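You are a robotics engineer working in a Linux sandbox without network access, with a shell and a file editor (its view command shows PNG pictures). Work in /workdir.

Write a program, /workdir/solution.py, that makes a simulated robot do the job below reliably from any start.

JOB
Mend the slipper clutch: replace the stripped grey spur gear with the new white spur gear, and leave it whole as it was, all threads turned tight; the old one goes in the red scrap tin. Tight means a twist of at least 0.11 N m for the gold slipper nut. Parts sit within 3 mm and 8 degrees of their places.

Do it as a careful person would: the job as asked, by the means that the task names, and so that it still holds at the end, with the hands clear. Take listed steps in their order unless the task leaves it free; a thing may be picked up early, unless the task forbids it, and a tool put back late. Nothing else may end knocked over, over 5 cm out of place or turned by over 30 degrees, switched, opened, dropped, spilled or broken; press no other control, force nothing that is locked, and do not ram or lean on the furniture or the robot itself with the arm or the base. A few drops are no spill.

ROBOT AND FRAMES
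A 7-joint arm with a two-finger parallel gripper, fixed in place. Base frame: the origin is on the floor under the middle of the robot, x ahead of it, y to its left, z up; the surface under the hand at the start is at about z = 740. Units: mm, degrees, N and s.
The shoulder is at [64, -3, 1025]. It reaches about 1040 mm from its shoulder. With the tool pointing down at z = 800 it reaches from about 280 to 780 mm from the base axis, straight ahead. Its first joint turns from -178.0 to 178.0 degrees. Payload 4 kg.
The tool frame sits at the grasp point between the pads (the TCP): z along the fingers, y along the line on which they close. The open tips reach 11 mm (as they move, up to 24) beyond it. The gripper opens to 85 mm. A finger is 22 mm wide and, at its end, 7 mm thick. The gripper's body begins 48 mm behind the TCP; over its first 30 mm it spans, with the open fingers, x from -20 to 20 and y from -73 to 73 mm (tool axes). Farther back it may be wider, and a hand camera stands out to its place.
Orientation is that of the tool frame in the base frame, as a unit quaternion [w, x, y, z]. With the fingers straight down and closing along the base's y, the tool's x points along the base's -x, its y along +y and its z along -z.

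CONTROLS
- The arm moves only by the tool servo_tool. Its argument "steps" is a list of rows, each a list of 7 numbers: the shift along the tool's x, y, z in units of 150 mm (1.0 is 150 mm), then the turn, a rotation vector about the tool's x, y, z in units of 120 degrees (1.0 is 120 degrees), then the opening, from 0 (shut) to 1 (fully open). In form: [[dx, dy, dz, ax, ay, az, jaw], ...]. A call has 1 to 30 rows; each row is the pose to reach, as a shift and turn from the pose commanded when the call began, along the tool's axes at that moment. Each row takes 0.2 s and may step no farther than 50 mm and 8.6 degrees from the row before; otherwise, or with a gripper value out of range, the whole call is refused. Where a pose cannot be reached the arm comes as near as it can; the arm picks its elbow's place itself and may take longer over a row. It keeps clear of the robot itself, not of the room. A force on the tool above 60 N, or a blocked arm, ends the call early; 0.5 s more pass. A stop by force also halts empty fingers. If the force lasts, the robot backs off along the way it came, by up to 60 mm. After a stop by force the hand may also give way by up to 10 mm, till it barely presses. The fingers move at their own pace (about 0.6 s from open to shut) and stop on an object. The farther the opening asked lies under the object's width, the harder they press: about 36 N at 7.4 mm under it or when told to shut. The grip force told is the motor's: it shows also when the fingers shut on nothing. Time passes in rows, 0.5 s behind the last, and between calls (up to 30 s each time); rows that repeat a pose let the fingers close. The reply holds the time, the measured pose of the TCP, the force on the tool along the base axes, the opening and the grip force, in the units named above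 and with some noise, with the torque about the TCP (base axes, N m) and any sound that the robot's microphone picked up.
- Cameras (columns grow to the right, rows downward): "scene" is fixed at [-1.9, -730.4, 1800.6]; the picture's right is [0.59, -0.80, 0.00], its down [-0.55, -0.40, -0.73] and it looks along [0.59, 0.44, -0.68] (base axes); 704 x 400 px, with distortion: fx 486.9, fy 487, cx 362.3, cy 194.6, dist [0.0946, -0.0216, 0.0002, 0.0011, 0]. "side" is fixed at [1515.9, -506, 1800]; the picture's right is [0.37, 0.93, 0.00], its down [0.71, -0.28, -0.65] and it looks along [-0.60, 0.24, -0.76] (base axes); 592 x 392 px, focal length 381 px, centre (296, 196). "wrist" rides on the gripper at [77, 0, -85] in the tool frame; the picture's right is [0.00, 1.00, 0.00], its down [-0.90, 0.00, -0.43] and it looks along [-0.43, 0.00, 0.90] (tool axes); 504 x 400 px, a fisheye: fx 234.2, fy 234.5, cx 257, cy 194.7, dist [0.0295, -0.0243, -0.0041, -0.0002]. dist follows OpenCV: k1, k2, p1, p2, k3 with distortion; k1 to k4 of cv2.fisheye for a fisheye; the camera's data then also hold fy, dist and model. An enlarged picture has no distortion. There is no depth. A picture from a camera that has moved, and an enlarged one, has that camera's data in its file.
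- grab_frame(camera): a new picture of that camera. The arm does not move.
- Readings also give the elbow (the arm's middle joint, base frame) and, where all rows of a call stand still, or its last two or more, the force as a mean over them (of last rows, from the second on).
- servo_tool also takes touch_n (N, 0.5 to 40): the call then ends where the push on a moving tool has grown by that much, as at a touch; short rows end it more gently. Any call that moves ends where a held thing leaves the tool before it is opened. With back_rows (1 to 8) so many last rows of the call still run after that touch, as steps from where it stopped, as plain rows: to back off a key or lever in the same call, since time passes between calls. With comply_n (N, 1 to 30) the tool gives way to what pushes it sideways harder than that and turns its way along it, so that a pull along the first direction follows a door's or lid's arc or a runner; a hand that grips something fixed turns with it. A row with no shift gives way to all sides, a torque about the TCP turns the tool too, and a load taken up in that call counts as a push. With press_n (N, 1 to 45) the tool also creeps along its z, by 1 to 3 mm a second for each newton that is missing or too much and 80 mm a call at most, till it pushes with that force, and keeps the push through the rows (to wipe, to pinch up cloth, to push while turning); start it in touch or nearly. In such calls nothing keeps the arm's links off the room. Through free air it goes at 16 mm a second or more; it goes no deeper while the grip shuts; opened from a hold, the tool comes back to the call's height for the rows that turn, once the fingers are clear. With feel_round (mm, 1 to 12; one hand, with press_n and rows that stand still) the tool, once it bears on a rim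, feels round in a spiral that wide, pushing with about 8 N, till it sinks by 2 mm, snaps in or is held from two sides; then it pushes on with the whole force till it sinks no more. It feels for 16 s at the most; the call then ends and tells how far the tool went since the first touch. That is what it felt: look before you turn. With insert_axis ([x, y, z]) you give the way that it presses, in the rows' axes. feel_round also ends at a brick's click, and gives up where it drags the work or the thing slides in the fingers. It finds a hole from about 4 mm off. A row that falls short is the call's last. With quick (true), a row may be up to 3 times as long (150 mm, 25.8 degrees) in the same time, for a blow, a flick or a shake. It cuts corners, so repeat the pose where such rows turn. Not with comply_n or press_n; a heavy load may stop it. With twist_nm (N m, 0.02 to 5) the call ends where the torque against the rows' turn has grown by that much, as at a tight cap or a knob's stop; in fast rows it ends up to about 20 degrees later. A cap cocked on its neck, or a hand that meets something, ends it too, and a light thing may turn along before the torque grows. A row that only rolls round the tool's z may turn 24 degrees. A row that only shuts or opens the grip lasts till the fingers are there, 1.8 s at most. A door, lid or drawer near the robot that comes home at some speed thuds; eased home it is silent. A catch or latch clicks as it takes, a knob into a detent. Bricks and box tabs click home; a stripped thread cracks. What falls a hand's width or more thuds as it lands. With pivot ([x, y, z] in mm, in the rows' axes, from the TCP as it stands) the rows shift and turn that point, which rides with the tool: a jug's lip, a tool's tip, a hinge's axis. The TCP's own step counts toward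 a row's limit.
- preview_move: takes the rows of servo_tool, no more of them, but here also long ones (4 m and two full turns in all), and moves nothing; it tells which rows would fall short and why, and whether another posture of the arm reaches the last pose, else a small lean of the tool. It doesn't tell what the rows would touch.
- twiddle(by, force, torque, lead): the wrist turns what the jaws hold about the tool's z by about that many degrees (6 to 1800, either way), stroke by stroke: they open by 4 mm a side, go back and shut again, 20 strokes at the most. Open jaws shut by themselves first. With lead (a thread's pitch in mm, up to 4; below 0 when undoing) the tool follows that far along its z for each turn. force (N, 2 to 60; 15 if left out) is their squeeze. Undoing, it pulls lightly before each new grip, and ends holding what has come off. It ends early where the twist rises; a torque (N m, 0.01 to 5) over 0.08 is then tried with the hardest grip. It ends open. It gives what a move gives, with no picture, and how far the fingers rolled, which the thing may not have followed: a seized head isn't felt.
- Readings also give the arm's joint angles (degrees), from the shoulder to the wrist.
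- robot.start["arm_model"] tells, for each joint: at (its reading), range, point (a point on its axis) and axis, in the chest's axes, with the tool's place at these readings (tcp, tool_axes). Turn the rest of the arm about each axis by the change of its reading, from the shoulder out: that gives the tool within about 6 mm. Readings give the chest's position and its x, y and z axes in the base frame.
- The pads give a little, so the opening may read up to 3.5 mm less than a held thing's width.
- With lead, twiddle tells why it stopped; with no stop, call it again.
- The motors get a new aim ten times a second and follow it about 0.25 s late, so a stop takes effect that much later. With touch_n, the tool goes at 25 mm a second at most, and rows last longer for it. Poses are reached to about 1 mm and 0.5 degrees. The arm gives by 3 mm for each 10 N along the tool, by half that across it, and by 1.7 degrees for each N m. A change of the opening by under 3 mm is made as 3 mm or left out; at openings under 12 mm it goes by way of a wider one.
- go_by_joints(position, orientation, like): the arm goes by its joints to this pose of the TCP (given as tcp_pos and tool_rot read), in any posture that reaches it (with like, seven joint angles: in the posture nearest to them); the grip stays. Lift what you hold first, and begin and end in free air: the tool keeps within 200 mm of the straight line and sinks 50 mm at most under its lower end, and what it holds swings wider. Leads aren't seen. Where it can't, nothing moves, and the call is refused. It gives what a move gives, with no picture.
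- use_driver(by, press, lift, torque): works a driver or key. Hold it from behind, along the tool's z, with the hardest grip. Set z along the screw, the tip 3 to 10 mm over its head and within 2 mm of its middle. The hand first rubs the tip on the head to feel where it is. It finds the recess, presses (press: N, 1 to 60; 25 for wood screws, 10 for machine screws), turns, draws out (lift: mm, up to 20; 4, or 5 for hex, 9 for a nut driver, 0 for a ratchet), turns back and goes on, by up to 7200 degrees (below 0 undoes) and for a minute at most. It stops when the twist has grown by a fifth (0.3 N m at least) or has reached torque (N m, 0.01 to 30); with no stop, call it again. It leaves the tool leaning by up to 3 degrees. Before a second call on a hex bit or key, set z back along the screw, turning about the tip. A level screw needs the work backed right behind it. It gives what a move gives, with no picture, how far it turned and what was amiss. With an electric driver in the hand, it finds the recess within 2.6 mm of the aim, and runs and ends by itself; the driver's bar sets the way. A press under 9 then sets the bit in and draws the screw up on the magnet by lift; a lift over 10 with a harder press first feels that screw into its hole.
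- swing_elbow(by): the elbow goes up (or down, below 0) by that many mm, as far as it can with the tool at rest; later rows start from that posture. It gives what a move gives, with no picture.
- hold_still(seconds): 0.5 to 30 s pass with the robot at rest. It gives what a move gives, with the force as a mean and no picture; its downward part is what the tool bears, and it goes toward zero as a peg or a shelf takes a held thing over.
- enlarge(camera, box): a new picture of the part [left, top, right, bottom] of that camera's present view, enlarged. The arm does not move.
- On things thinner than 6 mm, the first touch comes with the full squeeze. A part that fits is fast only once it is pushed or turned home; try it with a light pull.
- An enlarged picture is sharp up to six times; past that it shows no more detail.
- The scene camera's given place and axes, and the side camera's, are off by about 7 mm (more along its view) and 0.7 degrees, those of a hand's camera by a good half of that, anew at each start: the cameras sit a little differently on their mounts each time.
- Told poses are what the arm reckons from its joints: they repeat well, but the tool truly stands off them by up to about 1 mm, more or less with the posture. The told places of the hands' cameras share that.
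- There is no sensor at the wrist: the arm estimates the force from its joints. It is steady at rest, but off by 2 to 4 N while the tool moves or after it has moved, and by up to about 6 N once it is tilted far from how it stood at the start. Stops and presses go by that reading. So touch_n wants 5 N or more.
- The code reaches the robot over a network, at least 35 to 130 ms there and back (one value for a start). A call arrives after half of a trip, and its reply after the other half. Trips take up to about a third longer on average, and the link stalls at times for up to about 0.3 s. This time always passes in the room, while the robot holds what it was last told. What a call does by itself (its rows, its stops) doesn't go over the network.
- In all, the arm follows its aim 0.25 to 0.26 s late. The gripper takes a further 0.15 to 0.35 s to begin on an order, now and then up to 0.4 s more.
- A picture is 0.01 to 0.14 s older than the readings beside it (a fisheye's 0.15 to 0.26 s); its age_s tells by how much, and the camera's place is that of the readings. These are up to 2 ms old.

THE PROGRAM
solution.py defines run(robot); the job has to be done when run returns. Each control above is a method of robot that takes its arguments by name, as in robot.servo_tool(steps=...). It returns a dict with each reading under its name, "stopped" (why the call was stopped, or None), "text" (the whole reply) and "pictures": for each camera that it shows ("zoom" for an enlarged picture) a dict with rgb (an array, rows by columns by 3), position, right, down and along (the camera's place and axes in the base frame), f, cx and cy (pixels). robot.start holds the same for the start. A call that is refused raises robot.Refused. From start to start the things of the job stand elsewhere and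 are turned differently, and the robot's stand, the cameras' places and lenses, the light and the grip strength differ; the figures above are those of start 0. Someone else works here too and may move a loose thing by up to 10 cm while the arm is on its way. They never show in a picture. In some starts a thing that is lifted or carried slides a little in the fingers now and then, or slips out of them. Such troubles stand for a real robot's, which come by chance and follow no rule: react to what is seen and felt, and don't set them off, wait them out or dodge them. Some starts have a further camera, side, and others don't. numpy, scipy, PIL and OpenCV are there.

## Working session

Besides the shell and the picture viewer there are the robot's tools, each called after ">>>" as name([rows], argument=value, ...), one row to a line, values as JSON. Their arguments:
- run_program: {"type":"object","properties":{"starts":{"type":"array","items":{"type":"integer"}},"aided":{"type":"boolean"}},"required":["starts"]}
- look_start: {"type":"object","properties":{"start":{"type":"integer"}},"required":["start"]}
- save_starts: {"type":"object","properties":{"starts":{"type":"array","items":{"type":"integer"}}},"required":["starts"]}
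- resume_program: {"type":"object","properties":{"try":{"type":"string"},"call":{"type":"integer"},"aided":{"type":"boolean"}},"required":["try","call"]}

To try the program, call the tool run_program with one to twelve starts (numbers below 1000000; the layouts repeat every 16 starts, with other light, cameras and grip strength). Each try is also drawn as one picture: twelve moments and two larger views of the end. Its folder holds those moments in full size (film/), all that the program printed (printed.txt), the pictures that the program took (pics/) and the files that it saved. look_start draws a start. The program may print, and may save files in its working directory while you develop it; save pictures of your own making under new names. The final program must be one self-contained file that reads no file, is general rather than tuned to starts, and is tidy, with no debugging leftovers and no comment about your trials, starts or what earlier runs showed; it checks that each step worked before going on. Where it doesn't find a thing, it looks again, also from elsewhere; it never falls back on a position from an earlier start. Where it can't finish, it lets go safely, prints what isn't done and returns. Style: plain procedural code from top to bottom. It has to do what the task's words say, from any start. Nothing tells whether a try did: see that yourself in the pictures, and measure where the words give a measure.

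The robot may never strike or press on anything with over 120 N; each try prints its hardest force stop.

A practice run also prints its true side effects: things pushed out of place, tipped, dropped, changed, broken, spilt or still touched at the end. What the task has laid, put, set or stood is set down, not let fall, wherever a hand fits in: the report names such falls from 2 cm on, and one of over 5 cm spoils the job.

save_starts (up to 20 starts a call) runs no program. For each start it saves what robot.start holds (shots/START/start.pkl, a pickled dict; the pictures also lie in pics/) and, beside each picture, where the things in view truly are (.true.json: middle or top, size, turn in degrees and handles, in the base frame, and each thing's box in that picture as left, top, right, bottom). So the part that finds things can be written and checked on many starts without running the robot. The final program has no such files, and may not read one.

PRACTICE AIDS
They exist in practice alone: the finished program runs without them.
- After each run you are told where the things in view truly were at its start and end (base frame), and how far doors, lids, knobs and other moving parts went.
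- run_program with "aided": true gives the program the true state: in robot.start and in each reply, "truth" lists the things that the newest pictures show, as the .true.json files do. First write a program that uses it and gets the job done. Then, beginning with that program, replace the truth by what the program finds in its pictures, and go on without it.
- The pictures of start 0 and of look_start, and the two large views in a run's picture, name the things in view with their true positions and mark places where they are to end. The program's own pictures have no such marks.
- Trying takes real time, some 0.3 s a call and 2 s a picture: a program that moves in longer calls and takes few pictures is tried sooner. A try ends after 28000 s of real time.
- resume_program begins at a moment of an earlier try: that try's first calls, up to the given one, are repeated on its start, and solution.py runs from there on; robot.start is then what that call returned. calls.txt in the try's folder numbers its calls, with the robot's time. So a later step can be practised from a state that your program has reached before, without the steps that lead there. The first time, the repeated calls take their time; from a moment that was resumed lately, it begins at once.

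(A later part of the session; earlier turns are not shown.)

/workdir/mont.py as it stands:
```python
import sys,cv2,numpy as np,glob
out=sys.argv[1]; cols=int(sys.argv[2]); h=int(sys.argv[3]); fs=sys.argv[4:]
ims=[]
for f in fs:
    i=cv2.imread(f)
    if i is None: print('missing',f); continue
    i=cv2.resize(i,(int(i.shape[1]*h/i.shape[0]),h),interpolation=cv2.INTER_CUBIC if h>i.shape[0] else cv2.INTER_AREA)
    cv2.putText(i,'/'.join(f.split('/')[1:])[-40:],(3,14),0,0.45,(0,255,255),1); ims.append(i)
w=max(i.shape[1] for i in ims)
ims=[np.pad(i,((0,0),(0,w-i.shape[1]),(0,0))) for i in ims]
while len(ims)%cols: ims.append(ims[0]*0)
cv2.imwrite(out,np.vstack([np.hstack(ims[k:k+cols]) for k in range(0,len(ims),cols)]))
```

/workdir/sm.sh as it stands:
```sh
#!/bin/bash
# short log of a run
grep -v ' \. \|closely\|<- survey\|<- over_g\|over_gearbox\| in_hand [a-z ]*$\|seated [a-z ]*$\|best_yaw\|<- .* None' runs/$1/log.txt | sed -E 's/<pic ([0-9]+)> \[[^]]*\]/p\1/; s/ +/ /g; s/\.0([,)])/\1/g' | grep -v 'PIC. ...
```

```bash
cd /workdir; for s in 101 111; do echo == $s; awk '/fetch nut/{f=1} f' runs/020_start$s/log.txt | grep -v 'closely\|<- .* None\|best_yaw' | sed -E 's/<pic ([0-9]+)> \[[^]]*\]/p\1/; s/ +/ /g; s/\.0([,)])/\1/g' | cut -c1-200 | head -48 | tail -36; done
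```

```text
== 101
 451.8 in_hand nut
 451.8 PIC 58 tcp [ 380.5 -558.6 791.6] yaw -90.3 {'nut': (380, -558, 773, 75, 0)}
 451.8 see nut p58 8 -> [ 379.83 -557.72 766.3 -90.2 ] 
 451.8 <- in_hand True held [ -0.87 -0.68 -25.3 0.12] 
 451.8 put_on nut
 451.8 over_gearbox 905.00
 453.2 . [ 379.8 -558.9 905.1] yaw -90.3 F [-0.9, 1.2, -0.4] gap 16.3 q7 -10.1 
 454.4 . [ 382.5 -462.1 905.3] yaw -89.8 F [-1.1, -0.8, 0.1] gap 16.3 q7 -6.5 
 455.4 . [ 382.9 -462. 904.8] yaw -89.8 F [-1.5, -0.8, 0.2] gap 16.3 q7 -6.6 
 455.4 PIC 59 tcp [ 382.9 -462. 904.8] yaw -89.8 {'nut': (383, -462, 886, 75, 0)}
 455.4 see gearbox p59 25 -> [ 382.76 -462.15 818. -89.85] 
 455.4 <- over_gearbox True 
 455.4 in_hand nut
 455.4 PIC 60 tcp [ 382.9 -462. 904.8] yaw -89.8 {}
 455.4 see nut p60 8 -> [ 382.17 -460.81 879.5 -89.72] 
 455.4 <- in_hand True held [ -1.19 -0.73 -25.3 0.12] 
 456.7 . [ 383.8 -463.5 888.3] yaw -89.8 F [-1.3, 0.6, -0.1] gap 16.3 q7 -6.1 
 456.7 lower [ 383.49 -463.34 881.3 ] 5 tries=1
 459.1 . [ 383.8 -463.6 882.4] yaw -89.8 F [-0.9, 0, 2.4] gap 16.3 q7 -5.4 stopped in row 9: the force on the tool changed by as much as was asked; the commanded pose now lies on the row's line, as fa
 459.1 <- lower True 
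 459.1 twiddle by=1080 lead=0.80 force=30 torque=0.15
 480.4 . [ 383.9 -463.6 879.6] yaw -70.0 F [-0.1, 1.1, -0.5] gap 3.6 q7 6.5 the grip shut on nothing {'fingers rolled': 160, 'strokes': 2}
 480.4 <- twiddle the grip shut on nothing 
 480.4 twiddle by=1080 lead=0.80 force=30 torque=0.15
 543.2 . [ 382.5 -461.9 879.3] yaw 109.3 F [-0.5, -0.3, -0.9] gap 12.8 q7 -165.2 {'fingers rolled': 900, 'strokes': 6}
 543.2 <- twiddle 
 543.2 twiddle by=1080 lead=0.80 force=30 torque=0.15
 615.4 . [ 383.1 -461. 880. ] yaw 108.9 F [1, 0.4, 0.0] gap 12.8 q7 -166.0 {'fingers rolled': 900, 'strokes': 6}
 615.4 <- twiddle 
 615.4 twiddle by=1080 lead=0.80 force=30 torque=0.15
 640.9 . [ 382. -461.5 882.7] yaw -143.6 F [0.1, 1.4, 1.9] gap 0.0 q7 -71.4 the grip shut on nothing {'fingers rolled': 69, 'strokes': 2}
 640.9 <- twiddle the grip shut on nothing 
 640.9 twiddle by=1080 lead=0.80 force=30 torque=0.15
 642.9 . [ 382.1 -461.9 882.7] yaw -143.6 F [0.2, 0.9, 1.0] gap 0.0 q7 -71.4 the jaws are shut, and hold nothing {'fingers rolled': 0, 'strokes': 0}
 642.9 <- twiddle the jaws are shut, and hold nothing 
 644.9 . [ 382.2 -462.8 935. ] yaw -89.5 F [-0.3, -0.3, -0.5] gap 0.0 q7 -24.9 
== 111
 459.5 in_hand nut
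 459.5 PIC 58 tcp [ 383.9 -563.5 795.7] yaw -90.5 {'nut': (384, -561, 776, 62, 4)}
 459.5 see nut p58 8 -> [ 383.99 -557.49 766.3 -90.66] 
 459.5 <- in_hand True held [ -6.01 0.04 -29.4 -0.17] 
 459.5 put_on nut
 459.5 over_gearbox 905.00
 461.0 . [ 382.7 -563.5 905. ] yaw -90.6 F [-0.7, 1.3, -1.3] gap 17.3 q7 -22.3 
 462.3 . [ 382.3 -461.6 905. ] yaw -90.0 F [1.4, 0.8, -0.1] gap 17.3 q7 -23.9 
 463.4 . [ 382.4 -462. 904.8] yaw -90.0 F [1.3, 0.7, -0.1] gap 17.3 q7 -23.9 
 463.4 PIC 59 tcp [ 382.4 -462. 904.8] yaw -90.0 {'nut': (383, -459, 885, 63, 4)}
 463.4 see gearbox p59 25 -> [ 382.53 -462.15 818. -89.98] 
 463.4 <- over_gearbox True 
 463.4 in_hand nut
 463.4 PIC 60 tcp [ 382.4 -462. 904.8] yaw -90.0 {}
 463.4 see nut p60 8 -> [ 382.58 -456.24 875.4 -90.17] 
 463.4 <- in_hand True held [ -5.76 0.18 -29.4 -0.17] 
 464.7 . [ 382.1 -467.5 892. ] yaw -90.0 F [-0.5, 1.9, -0.6] gap 17.3 q7 -23.4 
 464.7 lower [ 382.36 -467.91 885.4 ] 5 tries=1
 467.3 . [ 382.6 -468. 884. ] yaw -90.0 F [-2, 1.6, 2.6] gap 17.3 q7 -23.2 
 467.3 <- lower True 
 467.3 twiddle by=1080 lead=0.80 force=30 torque=0.15
 488.7 . [ 382.9 -466.9 882.2] yaw -70.2 F [-1.3, 1.2, 1.7] gap 0.0 q7 -6.6 the grip shut on nothing {'heard': 'thud, thud, thud', 'fingers rolled': 160, 'strokes': 2}
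 488.7 <- twiddle the grip shut on nothing 
 488.7 twiddle by=1080 lead=0.80 force=30 torque=0.15
 490.8 . [ 383. -467.1 882.2] yaw -70.2 F [-1.1, 0.8, 0.6] gap 0.0 q7 -6.6 the jaws are shut, and hold nothing {'fingers rolled': 0, 'strokes': 0}
 490.8 <- twiddle the jaws are shut, and hold nothing 
 490.8 twiddle by=1080 lead=0.80 force=30 torque=0.15
 492.8 . [ 383.1 -467.1 882.2] yaw -70.2 F [-1.2, 0.8, 0.5] gap 0.0 q7 -6.6 the jaws are shut, and hold nothing {'fingers rolled': 0, 'strokes': 0}
 492.8 <- twiddle the jaws are shut, and hold nothing 
 492.8 twiddle by=1080 lead=0.80 force=30 torque=0.15
 494.9 . [ 383. -467.1 882.2] yaw -70.2 F [-1.1, 0.8, 0.5] gap 0.0 q7 -6.6 the jaws are shut, and hold nothing {'fingers rolled': 0, 'strokes': 0}
 494.9 <- twiddle the jaws are shut, and hold nothing 
 494.9 twiddle by=1080 lead=0.80 force=30 torque=0.15
 497.0 . [ 383. -467.1 882.2] yaw -70.2 F [-1.2, 0.9, 0.7] gap 0.0 q7 -6.6 the jaws are shut, and hold nothing {'fingers rolled': 0, 'strokes': 0}
 497.0 <- twiddle the jaws are shut, and hold nothing 
 498.1 . [ 383.3 -466.7 934.9] yaw -90.2 F [0.5, 0.3, -0.7] gap 0.0 q7 -25.0 
```

```bash
cd /workdir && ./sm.sh 020_start105 220 | awk '/park nut/{f=1} f' | head -8; ./sm.sh 020_start105 220 | awk '/fetch nut/{f=1} f' | head -22; for s in 100 101 102 103 104 105 106 107 108 109 110 111; do echo "$s: $(grep 'parking' runs/020_start$s/log.txt | sed -E 's/ +/ /g; s/.*parking //' | tr '\n' ' ')"; done
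```

```text
 280.3 park nut
 280.3 parking nut -> [ 379.84 -562.05 750. -90.12] 
 282.9 PIC 23 tcp [ 381.4 -562. 905.8] yaw -89.8 {'nut': (381, -563, 882, 75, 1)}
 282.9 see nut p23 8 -> [ 381.45 -566.45 880.3 -89.84] 
 282.9 <- in_hand True held [ 4.45 0.03 -25.5 0. ] 
 284.7 lower [ 379.81 -557.6 775.5 ] 5 tries=2
 289.4 <- lower False 
 294.7 PIC 24 tcp [ 379.5 -557.6 819.9] yaw -89.8 {'nut': (380, -559, 755, 75, 0)}
 461.3 fetch nut
 465.3 see nut p57 15 -> None 
 465.3 survey nut 750.00
 470.5 PIC 58 tcp [ 387.9 -356.3 1000.1] yaw -90.3 {'nut': (318, -561, 755, 90, 0)}
 470.5 see nut p59 15 -> [ 407.84 -160.51 750. -90.12] 
 475.8 see nut p60 15 -> [ 407.88 -161.36 750. -90.12] 
 475.8 grip nut [ 407.88 -161.36 750. -90.12]
 479.4 <- grip True held [ -0.44 0. -25.7 0.04] 
 481.0 see nut p61 8 -> [ 408.21 -161.57 766. -90.28] 
 481.0 <- in_hand True held [ -0.13 0.41 -25.7 0.04] 
 481.0 put_on nut
 486.0 see gearbox p62 25 -> [ 383.98 -461.42 818. -89.72] 
 486.0 see nut p63 8 -> [ 384.51 -460.64 878.9 -89.79] 
 486.0 <- in_hand True held [ -0.66 0.12 -25.7 0.04] 
 487.6 lower [ 383.87 -462.08 881.7 ] 5 tries=1
 490.2 <- lower True 
 490.2 twiddle by=1080 lead=0.80 force=30 torque=0.15
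 552.2 <- twiddle 
 552.2 twiddle by=1080 lead=0.80 force=30 torque=0.15
 624.1 <- twiddle 
 624.1 twiddle by=1080 lead=0.80 force=30 torque=0.15
 697.9 <- twiddle 
100: cover -> [580.49 18.51 750. 135.09]  nut -> [ 648.53 -83.21 750. -134.91]  spring -> [ 705.16 -128.38 750. -134.91]  
101: cover -> [ 347.89 -342.79 750. 89.8 ]  nut -> [ 379.12 -558.9 750. -90.2 ]  spring -> [ 331.12 -558.73 750. -90.2 ]  plate -> [ 467.8 -367.21 750. -90.2 ]  
102: cover -> [ 397.48 -422.39 750. -90.75]  nut -> [ 516.84 -471.95 750. -90.75]  spring -> [ 347.71 -557.75 750. -180.75]  plate -> [ 355.09 -605.85 750. -180.75]  
103: cover -> [ 556.11 86.93 750. -136.85]  nut -> [714.78 -82.33 750. -46.85]  spring -> [ 674.29 -109.32 750. -46.85]  plate -> [ 635.99 -68.47 750. -136.85]  
104: cover -> [579.21 18.51 750. 134.17]  nut -> [ 645.6 -84.29 750. -135.83]  spring -> [ 701.5 -130.36 750. -135.83]  plate -> [710.37 90.15 750. -45.83]  
105: cover -> [ 324.34 -321.94 750. -90.12]  nut -> [ 379.84 -562.05 750. -90.12]  spring -> [ 331.86 -553.95 750. -90.12]  plate -> [ 308.01 -481.9 750. -180.12]  
106: cover -> [631.93 0.48 750. 134.49]  nut -> [739.96 61.75 750. -45.51]  spring -> [ 676.18 -113.06 750. -135.51]  plate -> [ 715.53 -141.69 750. -135.51]  
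107: cover -> [ 488.46 -416.79 750. -90.48]  nut -> [ 351.06 -583.65 750. -180.48]  spring -> [ 424.32 -432.26 750. -180.48]  plate -> [ 376.59 -399.86 750. -90.48]  
108: cover -> [563.46 101.39 750. -45.85]  nut -> [ 646.71 -7.34 750. -135.85]  spring -> [713.58 -76.22 750. -45.85]  plate -> [671.86 162.02 750. 134.15]  
109: cover -> [597.79 106.97 750. 134.35]  nut -> [714.57 -69.74 750. -45.65]  spring -> [ 641.75 -6.68 750. -135.65]  plate -> [ 681.02 -35.41 750. -135.65]  
110: cover -> [ 373.91 -272.98 750. -90.68]  nut -> [ 435.06 -513.73 750. -90.68]  spring -> [ 387.16 -505.16 750. -90.68]  plate -> [ 355.73 -456.78 750. -180.68]  
111: cover -> [ 347.58 -322.62 750. -90.66]  nut -> [ 384.82 -563.06 750. -90.66]  spring -> [ 336.92 -554.51 750. -90.66]  plate -> [ 467.02 -371.99 750. -90.66]  
```

```bash
cd /workdir && python mont.py m.png 5 400 runs/020_start101/v0{24,57,58,59,60}.jpg runs/020_start111/v0{24,57,58,59,60}.jpg runs/020_start105/v0{22,23,24,57,59}.jpg; ./sm.sh 020_start111 200 | awk '/park nut/{f=1} f' | head -10;  awk '/fetch nut/{f=1} f' runs/020_start111/log.txt | head -16 | cut -c1-200; grep 'lower\| \. ' runs/020_start101/log.txt | grep -A3 -B3 'lower .*775.5' | cut -c1-150 | head; grep -h 'calibrate' runs/020_start1*/log.txt | grep mount
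```

```text
 277.1 park nut
 277.1 parking nut -> [ 384.82 -563.06 750. -90.66] 
 278.9 PIC 23 tcp [ 384.7 -562.3 904.7] yaw -90.6 {'nut': (385, -562, 884, 75, 1)}
 278.9 see nut p23 8 -> [ 384.78 -562.9 879.2 -90.65] 
 278.9 <- in_hand True held [ 0.6 0.09 -25.5 0. ] 
 281.3 lower [ 384.74 -562.45 775.5 ] 5 tries=2
 286.1 <- lower False 
 291.1 PIC 24 tcp [ 384.4 -563. 820.1] yaw -90.6 {'nut': (384, -563, 755, 74, 0)}
 291.1 see nut p24 15 -> [ 383.55 -564.03 750. -90.66] 
 291.1 take_off spring
 449.1 fetch nut
 449.1   best_yaw nut [ 383.55 -564.03  750.    -90.66] 775.50 30.50 [ -90.66  -60.66 -120.66  -30.66 -150.66   -0.66 -180.66   89.34] -> -90.66  
 450.5   . [ 383.1 -563.9  905.2] yaw -90.5 F [-0.9, 0.1, -1.3] gap 30.7 q7 -22.2  
 451.7   . [ 384.6 -564.2  815.5] yaw -90.5 F [-0.6, -0.3, -0.6] gap 30.7 q7 -20.8  
 452.8   . [ 384.5 -564.1  815.9] yaw -90.5 F [-0.9, 0.3, -0.9] gap 30.7 q7 -20.8  
 452.8   PIC 57 tcp [ 384.5 -564.1  815.9] yaw -90.5 {}
 452.8   closely <pic 57> gold nut [ 383.55 -564.03  750.    -90.66] 15 14 3 -> [[ 383.68 -563.86  750.    -90.66] 0.85]  
 452.8   see nut <pic 57> [ 383.55 -564.03  750.    -90.66] 15 -> [ 383.68 -563.86  750.    -90.66]  
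 452.8   grip nut [ 383.68 -563.86  750.    -90.66]
 454.4     . [ 384.1 -563.4  791.4] yaw -90.5 F [2.0, 1.9, 0.0] gap 30.7 q7 -20.5  
 456.6     . [ 384.7 -563.6  775. ] yaw -90.5 F [0.0, 0.7, -0.4] gap 30.7 q7 -20.3  
 457.9     . [ 384.9 -565.2  779.4] yaw -90.5 F [1.4, 1.4, 3.5] gap 17.3 q7 -20.2  
 457.9   <- grip True held [ -1.33   0.   -29.4   -0.17] 
 459.5   . [ 383.9 -563.5  795.7] yaw -90.5 F [-0.4, 0.3, -1.4] gap 17.3 q7 -20.5  
 459.5   in_hand nut
 459.5     PIC 58 tcp [ 383.9 -563.5  795.7] yaw -90.5 {'nut': (384.0, -561.0, 776.0, 62.0, 4)}
 279.6   . [ 383.1 -461.8  904.3] yaw -89.5 F [0.3, 0.2, 0.9] gap 16.3 q7 -9.9  
 281.3   . [ 379.1 -558.3  904.9] yaw -89.9 F [1.3, 0.4, 0.1] gap 16.3 q7 -12.2  
 283.0   . [ 380.3 -556.2  785. ] yaw -90.0 F [-0.3, -0.3, 0.9] gap 16.3 q7 -8.3  
 283.0   lower [ 380.13 -556.78  775.5 ] 5 tries=2
 286.5     . [ 380.6 -556.8  775.8] yaw -90.2 F [0.0, 0.3, 0.4] gap 16.3 q7 -8.4 stopped in row 13: the force on the tool changed by as much as was as
 286.5   <- lower True  
 287.6   . [ 380.6 -556.8  775.8] yaw -90.2 F [0.1, 0.0, 0.0] gap 25.6 q7 -8.4  
  29.3 <- calibrate None  mount [ 2.75 -4.06 -1.09  0.2   0.21 -0.34]
  27.4 <- calibrate None  mount [-4.23 -3.83  4.37 -0.02 -0.19 -0.28]
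  35.1 <- calibrate None  mount [ 0.43  1.55  3.23 -0.01 -0.5  -0.14]
  31.6 <- calibrate None  mount [ 3.21  0.81 -2.55 -0.41 -0.38  0.12]
  32.0 <- calibrate None  mount [ 0.81 -1.04 -3.   -0.14  0.07  0.19]
  29.7 <- calibrate None  mount [-4.28  2.54  0.22  0.21 -0.39 -0.03]
  32.4 <- calibrate None  mount [ 0.99  1.85  2.89 -0.12 -0.03  0.44]
  30.4 <- calibrate None  mount [-2.44 -0.78 -2.82  0.01  0.13 -0.07]
  34.2 <- calibrate None  mount [ 4.34  1.3   3.53  0.11 -0.2  -0.01]
  29.8 <- calibrate None  mount [-2.88  4.99  7.91  0.76 -0.35  0.25]
  27.3 <- calibrate None  mount [ 0.67  2.4  -1.69 -0.18  0.4  -0.29]
  29.0 <- calibrate None  mount [-1.92  0.71  7.02  0.05 -0.04  0.19]
```

View /workdir/m.png

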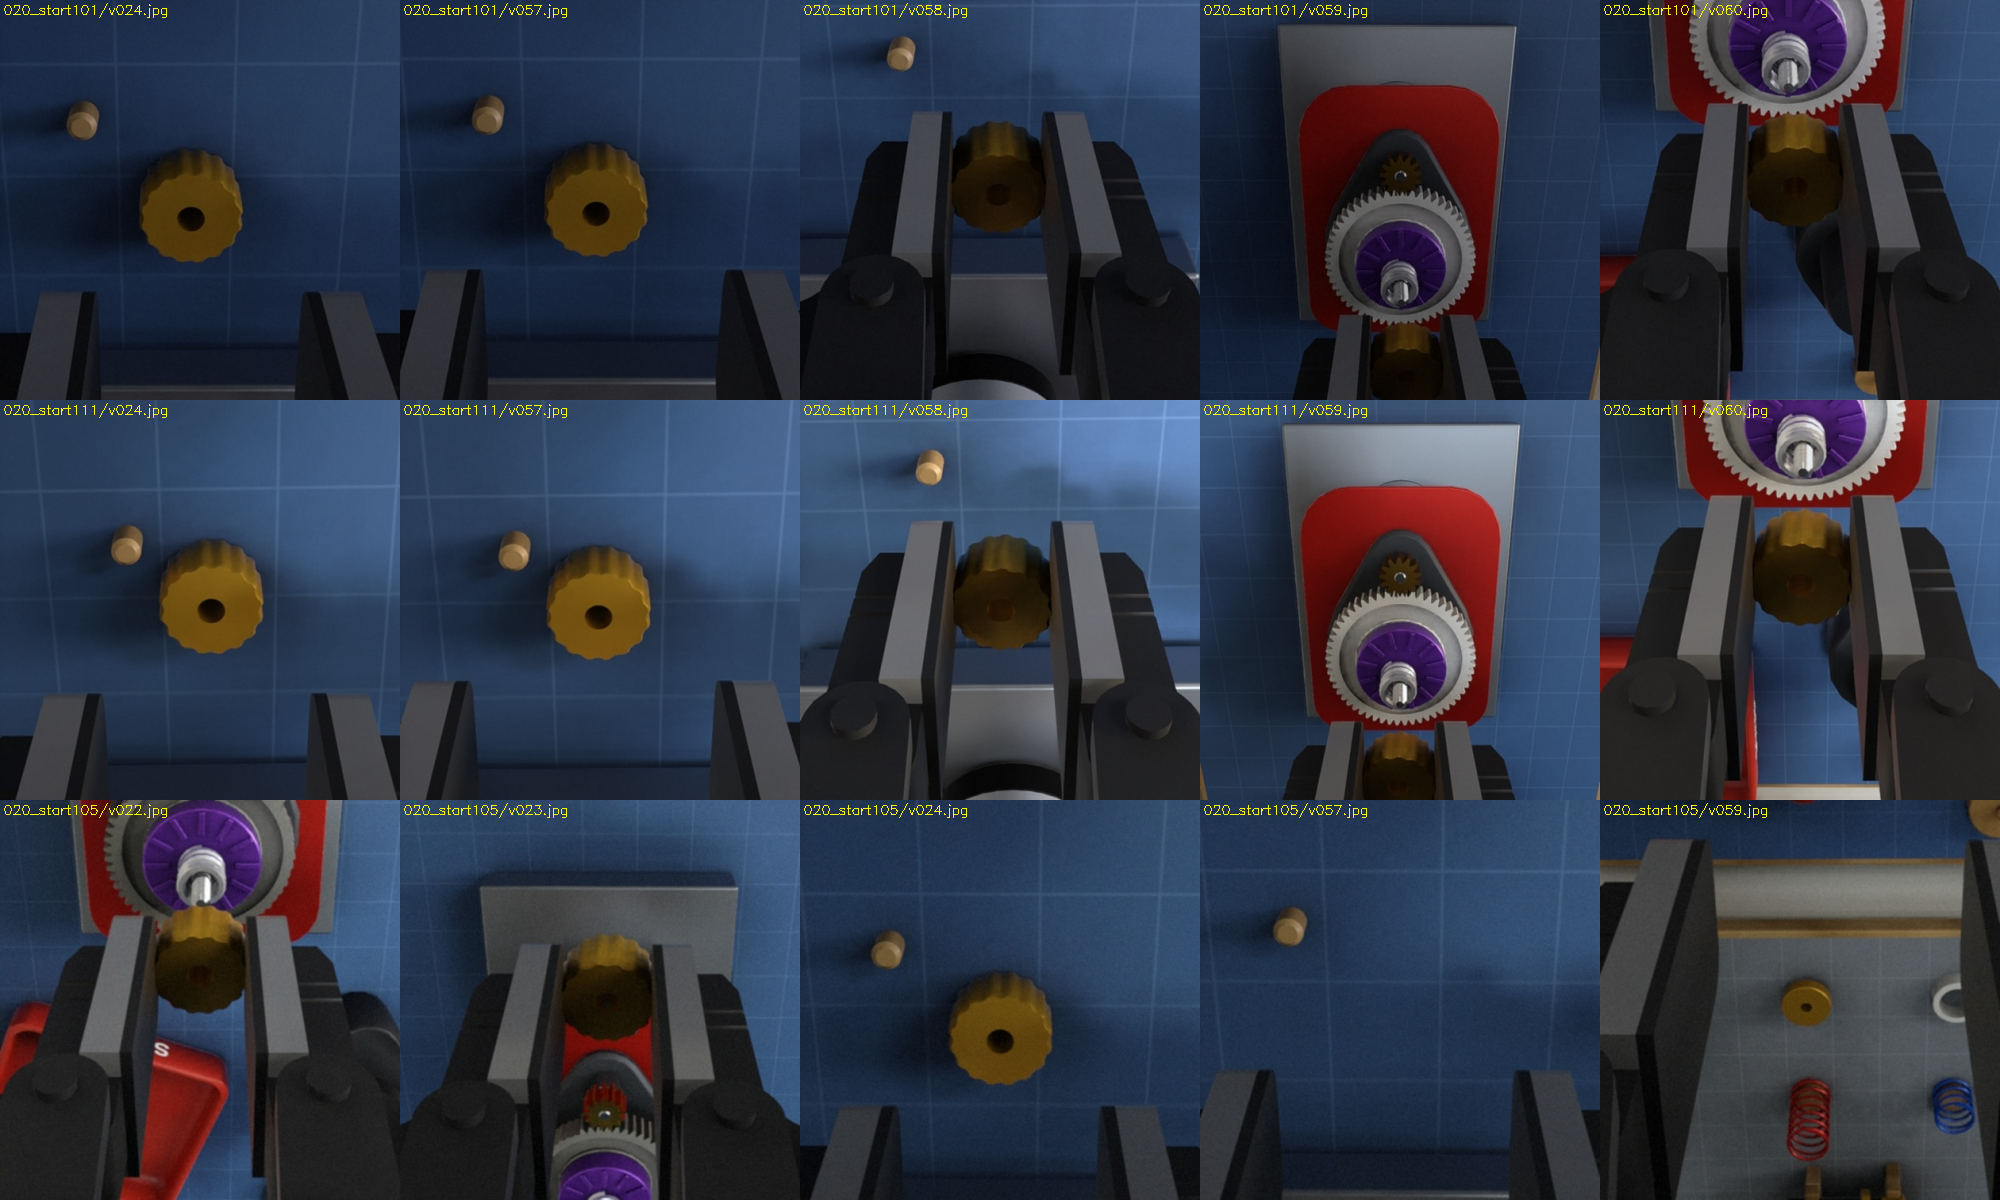

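```bash
cd /workdir && cat > dev/held.py <<'EOF'
import re, sys, glob, ast, numpy as np
for d in sorted(glob.glob(f'runs/{sys.argv[1]}_*')):
    T = {}; out = []; name = None
    for l in open(d + '/log.txt'):
        m = re.search(r'PIC \d+ tcp \[([^\]]*)\] yaw (\S+) (.*)', l)
        if m: tcp = np.array(m[1].split(), float); yaw = np.radians(float(m[2])); T.update(ast.literal_eval(m[3]))
        m = re.search(r' in_hand ([a-z ]+?) *$', l)
        if m and '<-' not in l: name = m[1].split()[0]
        m = re.search(r'<- in_hand (\w+) held \[([^\]]*)\]', l)
        if m and name in T:
            h = np.array(m[2].split(), float); t = T[name]; o = np.array(t[:3]) - tcp
            x = o[0]*np.cos(yaw) + o[1]*np.sin(yaw) - (7 if name == 'cover' else 0)
            z = o[2] - dict(cover=25, nut=5, spring=6, plate=3, old=3, new=3)[name]
            out.append(f'{name[:3]} {h[0]:.1f},{h[1]:.1f} t{x:.0f},{z - h[2]:.1f},{t[4]:.0f}')
    print(d[-8:], ' | '.join(out))
EOF
python dev/held.py 020
```

```text
start100 cov -0.1,-0.2 t-1,0.5,0 | cov -4.5,3.0 t-1,0.2,0 | nut 1.5,-0.5 t0,-0.3,1 | nut 1.7,0.0 t1,-0.2,1 | spr -0.1,0.0 t-0,0.6,1 | spr -0.1,0.0 t0,1.2,1 | pla 0.0,-0.1 t0,0.2,0
start101 cov 0.6,-0.3 t0,1.0,0 | cov -4.0,1.7 t-0,0.5,0 | nut 1.4,-0.9 t0,0.2,1 | nut 2.1,-1.0 t1,-0.4,0 | spr 0.6,0.0 t1,0.1,0 | spr 0.6,0.0 t1,0.7,0 | pla -0.4,-0.4 t0,0.4,0 | pla -0.5,-0.4 t-0,0.6,1 | old -0.9,-0.3 t-0,0.7,0 | old -0.3,-0.2 t-0,0.1,0 | new -0.5,-0.1 t-0,1.1,2 | new -0.6,-0.5 t0,1.1,2 | pla 0.1,-0.0 t-0,0.4,0 | pla 0.8,-0.4 t1,0.5,0 | spr 0.2,-0.0 t-1,1.2,0 | spr 0.2,0.0 t-0,1.5,1 | nut -0.9,-0.7 t-1,1.7,0 | nut -1.2,-0.7 t0,1.5,0
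start102 cov 1.2,0.6 t-0,0.2,0 | cov 0.5,0.2 t-0,0.7,0 | nut 1.1,0.3 t1,1.0,1 | nut 0.6,0.4 t1,0.7,1 | spr -0.3,-0.0 t0,0.9,0 | spr -0.3,-0.0 t-1,0.3,0 | pla -0.3,0.1 t-0,0.9,0 | pla -0.8,-0.0 t-0,0.9,0 | old 0.3,0.2 t0,0.4,2 | old -0.1,-0.1 t-0,0.6,1 | new -0.1,-0.6 t1,0.6,2 | new -0.5,0.0 t1,0.5,2 | pla 0.0,0.0 t0,0.6,0 | pla 0.3,0.5 t0,-0.3,0 | spr -0.3,0.0 t0,1.0,1 | spr -0.3,-0.0 t0,1.0,1 | nut 0.3,-0.3 t0,0.2,0 | nut -0.1,0.4 t-1,0.6,0 | cov -0.0,0.4 t-2,0.6,0 | cov 1.7,0.1 t-1,0.4,0
start103 cov 0.1,0.1 t-2,0.1,0 | cov -1.5,0.1 t-3,-0.0,0 | nut 1.2,-0.2 t-0,0.4,1 | nut 1.0,0.2 t-0,0.1,1 | spr -0.3,0.0 t-1,0.1,0 | spr -0.3,0.0 t-0,1.1,0 | pla -0.2,-0.2 t-1,0.9,0 | pla -1.0,0.7 t-1,0.9,0 | old -0.6,0.2 t-1,0.7,1 | old -0.2,0.5 t-0,-0.3,1 | new -0.2,-0.2 t-1,0.7,1 | new -0.5,-0.1 t-1,0.7,1 | pla -0.8,0.4 t-1,0.2,1 | pla 0.0,0.3 t-1,0.4,1 | spr -0.2,0.0 t-1,-0.1,0 | spr -0.2,0.0 t-1,0.5,0 | nut -0.6,-0.2 t-2,0.2,0 | nut -0.9,-0.3 t-2,0.6,0 | cov -0.2,0.1 t-4,-0.2,0 | cov -0.1,-0.2 t-5,0.3,0
start104 cov 1.5,-0.3 t-0,0.0,0 | cov -2.0,1.3 t0,-0.1,0 | nut -0.7,-0.6 t0,2.4,1 | nut -0.2,-0.3 t1,2.4,1 | spr -0.8,0.0 t-1,0.4,0 | spr -0.8,0.0 t-1,0.4,0 | pla 0.0,-0.1 t-0,0.0,0 | pla -0.9,-0.0 t-1,0.6,0 | old -0.5,-0.2 t-0,0.9,1 | old -0.8,-0.7 t-0,0.7,1 | new -0.8,-0.3 t-0,1.0,2 | new -0.5,-0.1 t0,1.2,2 | pla 0.3,-0.2 t-0,0.2,0 | pla 0.5,-0.1 t0,-0.1,0 | spr -0.9,-0.0 t-2,1.0,0 | spr -0.9,-0.0 t-2,0.5,0 | nut -0.3,0.3 t-1,0.1,0 | nut -0.7,-0.3 t-2,0.2,0 | cov -3.8,0.3 t0,0.7,0 | cov 0.8,-0.1 t-1,0.0,1
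start105 cov 1.4,0.4 t1,-0.1,0 | cov 1.0,0.2 t0,0.2,0 | nut 4.9,0.7 t1,-3.6,1 | nut 4.5,0.0 t1,-3.3,1 | spr -0.4,0.0 t-0,0.3,0 | spr -0.4,0.0 t0,0.9,0 | pla -0.3,0.3 t0,0.9,0 | pla -1.0,1.1 t-0,0.7,0 | old -0.4,0.3 t0,0.1,1 | old -1.1,0.6 t-0,1.3,1 | new 0.1,0.4 t0,0.4,2 | new -0.4,0.4 t1,1.9,2 | pla -0.2,0.3 t0,1.0,2 | pla 0.3,0.4 t0,0.2,1 | spr -0.3,-0.0 t-0,2.8,1 | spr -0.3,-0.0 t-1,2.6,1 | nut -0.1,0.4 t400,-16.0,0 | nut -0.7,0.1 t99,-128.9,0
start106 cov -0.2,0.2 t-1,0.5,0 | cov -3.5,2.0 t-0,-0.5,0 | nut 0.9,-0.2 t-0,0.0,2 | nut 0.8,0.3 t-1,-0.2,2 | spr -0.0,-0.0 t0,1.7,0 | spr -0.0,-0.0 t0,0.7,0 | pla -0.3,-0.2 t0,1.2,0 | pla 0.8,-0.2 t0,0.2,0 | old -0.6,0.1 t0,0.6,2 | old -0.6,0.2 t-0,0.6,2 | new -1.2,0.1 t-0,1.1,3 | new -1.1,-0.2 t-0,1.2,3 | pla -0.4,-0.3 t-2,0.4,0 | pla -0.6,-0.1 t-1,0.5,1 | spr -0.2,-0.0 t-2,1.0,0 | spr -0.2,0.0 t-1,1.3,0 | nut 0.7,-1.1 t-1,-0.0,0 | nut 0.1,-0.0 t-0,0.6,0 | cov -3.8,0.9 t-1,0.6,0 | cov 0.1,0.1 t-1,-0.6,0
start107 cov 0.3,0.0 t-1,-0.4,0 | cov 0.7,0.0 t-1,0.0,0 | nut 2.4,-0.1 t0,-1.7,0 | nut 1.2,0.6 t-1,-1.5,1 | spr 0.4,0.0 t-0,-0.1,0 | spr 0.4,-0.0 t1,1.0,0 | pla 0.3,0.2 t0,0.9,0 | pla -0.1,0.2 t1,1.1,0 | old -0.6,-0.1 t-1,0.5,1 | old -1.1,-0.2 t-1,1.3,0 | new 0.5,0.2 t1,0.0,0 | new 0.2,0.2 t1,0.6,0 | pla 0.1,0.1 t1,0.7,0 | pla 0.2,0.1 t-0,0.3,1 | spr -0.1,-0.0 t-2,0.0,0 | spr -0.1,-0.0 t-1,0.0,0 | nut -0.5,0.2 t-2,0.4,0 | nut -0.1,0.1 t-1,0.2,0 | cov 1.2,0.2 t-0,-0.4,0 | cov 1.4,-0.3 t-0,0.0,0
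start108 cov 0.2,-0.2 t-0,-0.1,0 | cov 0.5,-0.5 t-1,0.2,0 | nut 1.3,-0.1 t1,0.2,1 | nut 0.7,-0.9 t-0,0.2,0 | spr -0.4,0.0 t-0,0.7,0 | spr -0.4,0.0 t0,0.5,0 | pla -0.6,-0.2 t-0,1.1,0 | pla -0.1,-0.3 t-1,0.0,0 | old 0.1,-0.6 t1,0.9,1 | old 0.6,-0.5 t0,1.0,1 | new -0.3,-0.0 t-1,0.2,2 | new -0.8,-0.3 t0,0.6,2 | pla -0.4,-0.6 t-1,0.7,1 | pla -0.0,-0.5 t-0,0.8,0 | spr 0.4,0.0 t-0,0.1,1 | spr 0.4,0.0 t-0,0.3,2 | nut -0.2,-0.1 t-1,0.2,0 | nut 0.0,-0.7 t0,1.0,0 | cov -0.6,-0.4 t-1,-0.4,0 | cov -0.1,-0.6 t-2,-0.4,0
start109 cov 0.8,-0.0 t0,0.3,0 | cov -3.7,2.0 t-0,-0.1,0 | nut -0.5,-0.1 t-1,0.8,1 | nut -2.2,-0.3 t-0,3.4,1 | spr 0.1,-0.0 t0,1.0,0 | spr 0.1,0.0 t-0,0.4,0 | pla 0.5,-0.1 t1,0.8,0 | pla 0.5,-0.3 t0,0.6,0 | old -0.4,-0.5 t0,0.4,1 | old -0.3,-0.5 t1,0.5,1 | new -0.3,-0.4 t-0,0.4,0 | new -0.6,-0.1 t-0,1.1,0 | pla -0.6,0.1 t-1,0.2,1 | pla -0.8,0.1 t-1,0.8,0 | spr 0.0,-0.0 t-1,0.4,0 | spr 0.0,0.0 t0,0.5,0 | nut 0.0,-0.3 t-0,0.2,0 | nut -0.1,-0.1 t-1,0.6,0 | cov -2.9,1.1 t-1,-0.2,0 | cov 0.9,0.2 t1,-0.1,0
start110 cov -0.1,0.0 t-1,0.1,0 | cov -0.5,-0.2 t-1,0.4,1 | nut 1.6,-0.3 t-0,-1.0,0 | nut 1.4,0.1 t0,-0.6,0 | spr 0.3,0.0 t0,0.7,0 | spr 0.3,-0.0 t1,0.9,0 | pla -0.0,0.0 t0,0.1,0 | pla 0.0,-0.6 t0,0.8,0 | old -0.8,0.1 t-0,0.3,2 | old -0.9,0.3 t0,1.2,2 | new 0.7,-0.4 t1,0.6,1 | new 0.2,0.0 t1,0.4,1 | pla -0.2,-0.1 t-1,0.1,1 | pla -1.0,-0.1 t-1,0.3,1 | spr -0.4,-0.0 t-1,0.4,0 | spr -0.4,-0.0 t-1,1.1,0 | nut -1.8,-0.3 t-0,2.3,6 | nut -2.8,-0.0 t-1,2.9,6 | cov -0.1,0.2 t-1,-0.4,0 | cov 0.2,0.0 t-2,0.1,0
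start111 cov -0.2,0.1 t-1,0.6,1 | cov -0.7,1.3 t-1,0.3,0 | nut 0.3,-0.1 t-1,-0.2,1 | nut 0.6,0.1 t-0,-0.2,1 | spr -0.2,0.0 t-1,0.7,0 | spr -0.2,-0.0 t-1,0.4,0 | pla -0.5,-0.2 t-0,0.5,0 | pla -0.4,0.2 t-1,0.6,0 | old -0.0,-0.0 t-0,0.6,2 | old -2.1,-0.1 t-0,2.1,1 | new -1.2,0.1 t0,0.8,2 | new -1.4,0.0 t-0,1.2,2 | pla 0.2,-0.1 t1,0.4,0 | pla 0.3,0.2 t1,0.9,0 | spr 0.2,-0.0 t-0,0.4,0 | spr 0.2,-0.0 t-1,0.8,0 | nut -6.0,0.0 t-3,4.7,4 | nut -5.8,0.2 t-3,4.6,4
```

```bash
cd /workdir && for s in 102 109 110 103 104; do echo == $s; awk '/fetch cover/{f=1} f' runs/020_start$s/log.txt | grep 'see cover\|grip True\|in_hand True\|PIC\|see gearbox\|heard\|stopped\|lower \[' | sed -E 's/<pic ([0-9]+)> \[[^]]*\]/p\1/; s/ +/ /g; s/\.0([,)])/\1/g; s/stopped in.*/STOP/' | grep -v 'PIC.*{}' | cut -c1-160 | tail -11; done; python mont.py m.png 5 400 runs/020_start102/v0{16,63,64,66,68}.jpg runs/020_start109/v0{16,63,64,66,68}.jpg runs/020_start110/v0{16,63,64,66,68}.jpg
```

```text
== 102
 704.2 PIC 64 tcp [ 398. -422.9 816.7] yaw -119.9 {'cover': (398, -429, 792, -91, 0)}
 704.2 see cover p64 8 -> [ 398.37 -423.06 766.4 -91.85] 
 704.2 <- in_hand True held [ -0.04 0.4 -50.3 28.05] 
 709.6 PIC 65 tcp [ 433.2 -561.8 922.9] yaw -89.8 {'cover': (436, -568, 898, -68, 0)}
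 709.6 see gearbox p65 25 -> [ 433.07 -562.13 818. -89.44] 
 709.6 see cover p66 8 -> [ 433.33 -563.49 872.6 -76.45] 
 709.6 <- in_hand True held [ 1.69 0.13 -50.3 13.39] 
 713.6 lower [ 433.3 -560.45 868.3 ] 8 tries=1
 729.9 PIC 67 tcp [ 433.4 -562.1 915.4] yaw -89.4 {'new': (433, -563, 831, 89, 0), 'cover': (434, -568, 845, -82, 2)}
 729.9 see gearbox p67 25 -> [ 433.2 -561.98 818. -89.53] 
 729.9 see cover p68 10 -> [ 434.49 -559.8 818. -81.91] 
== 109
 675.5 see cover p64 8 -> [595.63 106.46 766.2 124.49] 
 675.5 <- in_hand True held [ -2.94 1.05 -50.3 1.31] 
 682.7 PIC 65 tcp [703.5 50.2 923.4] yaw -45.2 {'cover': (710, 46, 898, -33, 0)}
 682.7 see gearbox p65 25 -> [703.24 50.12 818. -44.76] 
 682.7 see cover p66 8 -> [704.25 49.7 873.1 -34.82] 
 682.7 <- in_hand True held [ 0.88 0.18 -50.3 10.36] 
 686.8 lower [702.58 50.74 868.3 ] 8 tries=1
 690.5 . [702.5 50.3 871.5] yaw -54.8 F [0.1, 0.9, 0.6] gap 33.8 q7 -34.4 STOP
 701.9 PIC 67 tcp [703.8 50. 915.3] yaw -44.7 {'cover': (708, 47, 845, -41, 2), 'tin': (647, 204, 759, -57, 0)}
 701.9 see gearbox p67 25 -> [703.41 50.22 818. -44.94] 
 701.9 see cover p68 10 -> [701.91 52.28 818. -40.05] 
== 110
 652.4 PIC 64 tcp [ 374. -273. 816.7] yaw -125.2 {'cover': (373, -280, 791, -96, 0)}
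 652.4 see cover p64 8 -> [ 374.24 -273.1 766.4 -96.79] 
 652.4 <- in_hand True held [ -0.06 0.25 -50.3 28.44] 
 657.5 PIC 65 tcp [ 433.2 -411.8 922.2] yaw -89.6 {'cover': (436, -417, 897, -60, 0)}
 657.5 see gearbox p65 25 -> [ 432.7 -411.92 818. -89.66] 
 657.5 see cover p66 8 -> [ 433.25 -411.96 871.9 -63.42] 
 657.5 <- in_hand True held [ 0.16 0.04 -50.3 26.18] 
 661.2 lower [ 432.73 -411.76 868.3 ] 8 tries=1
 677.5 PIC 67 tcp [ 432.6 -411.8 914.2] yaw -90.0 {'cover': (433, -419, 845, -87, 1)}
 677.5 see gearbox p67 25 -> [ 432.68 -411.82 818. -89.75] 
 677.5 see cover p68 10 -> [ 433.57 -410.34 818. -86.4 ] 
== 103
 703.7 PIC 67 tcp [556. 87.1 816.8] yaw -76.0 {'cover': (551, 83, 791, -137, 0)}
 703.7 see cover p67 8 -> [ 556.05 87.27 766.2 -133.9 ] 
 703.7 <- in_hand True held [ -0.16 0.09 -50.6 -57.86] 
 710.4 PIC 68 tcp [667.7 14.2 923.3] yaw -44.9 {'cover': (666, 9, 898, -105, 0)}
 710.4 see gearbox p68 25 -> [668.35 13.59 818. -45.38] 
 710.4 see cover p69 8 -> [ 667.48 14.2 872.7 -100.95] 
 710.4 <- in_hand True held [ -0.15 -0.16 -50.6 -56.03] 
 715.5 lower [668.46 13.78 868.6 ] 8 tries=1
 732.9 PIC 70 tcp [668.6 13. 914.6] yaw -45.6 {'cover': (673, 10, 844, -45, 0)}
 732.9 see gearbox p70 25 -> [668.38 13.6 818. -44.99] 
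 732.9 see cover p71 10 -> [667.8 14.23 818. -44.68] 
== 104
 696.6 see cover p64 8 -> [579.28 17.71 766.3 131.75] 
 696.6 <- in_hand True held [ -3.82 0.34 -50.5 0.16] 
 703.9 PIC 65 tcp [703.2 -21. 922.5] yaw -45.3 {'cover': (708, -25, 897, -42, 1)}
 703.9 see gearbox p65 25 -> [703.53 -20.77 818. -45.14] 
 703.9 see cover p66 8 -> [703.67 -21.68 872. -43.56] 
 703.9 <- in_hand True held [ 0.81 -0.15 -50.5 1.72] 
 707.7 lower [703.08 -20.08 868.5 ] 8 tries=1
 713.9 . [704.2 -21. 864.7] yaw -46.4 F [-8.1, -2.2, 26.6] gap 35.3 q7 -20.5 {'heard': 'snap'}
 723.2 PIC 67 tcp [703.3 -20.7 914.9] yaw -45.2 {'cover': (708, -25, 843, -44, 0)}
 723.2 see gearbox p67 25 -> [703.65 -20.83 818. -45.31] 
 723.2 see cover p68 10 -> [703.77 -20.98 818. -43.1 ] 
```

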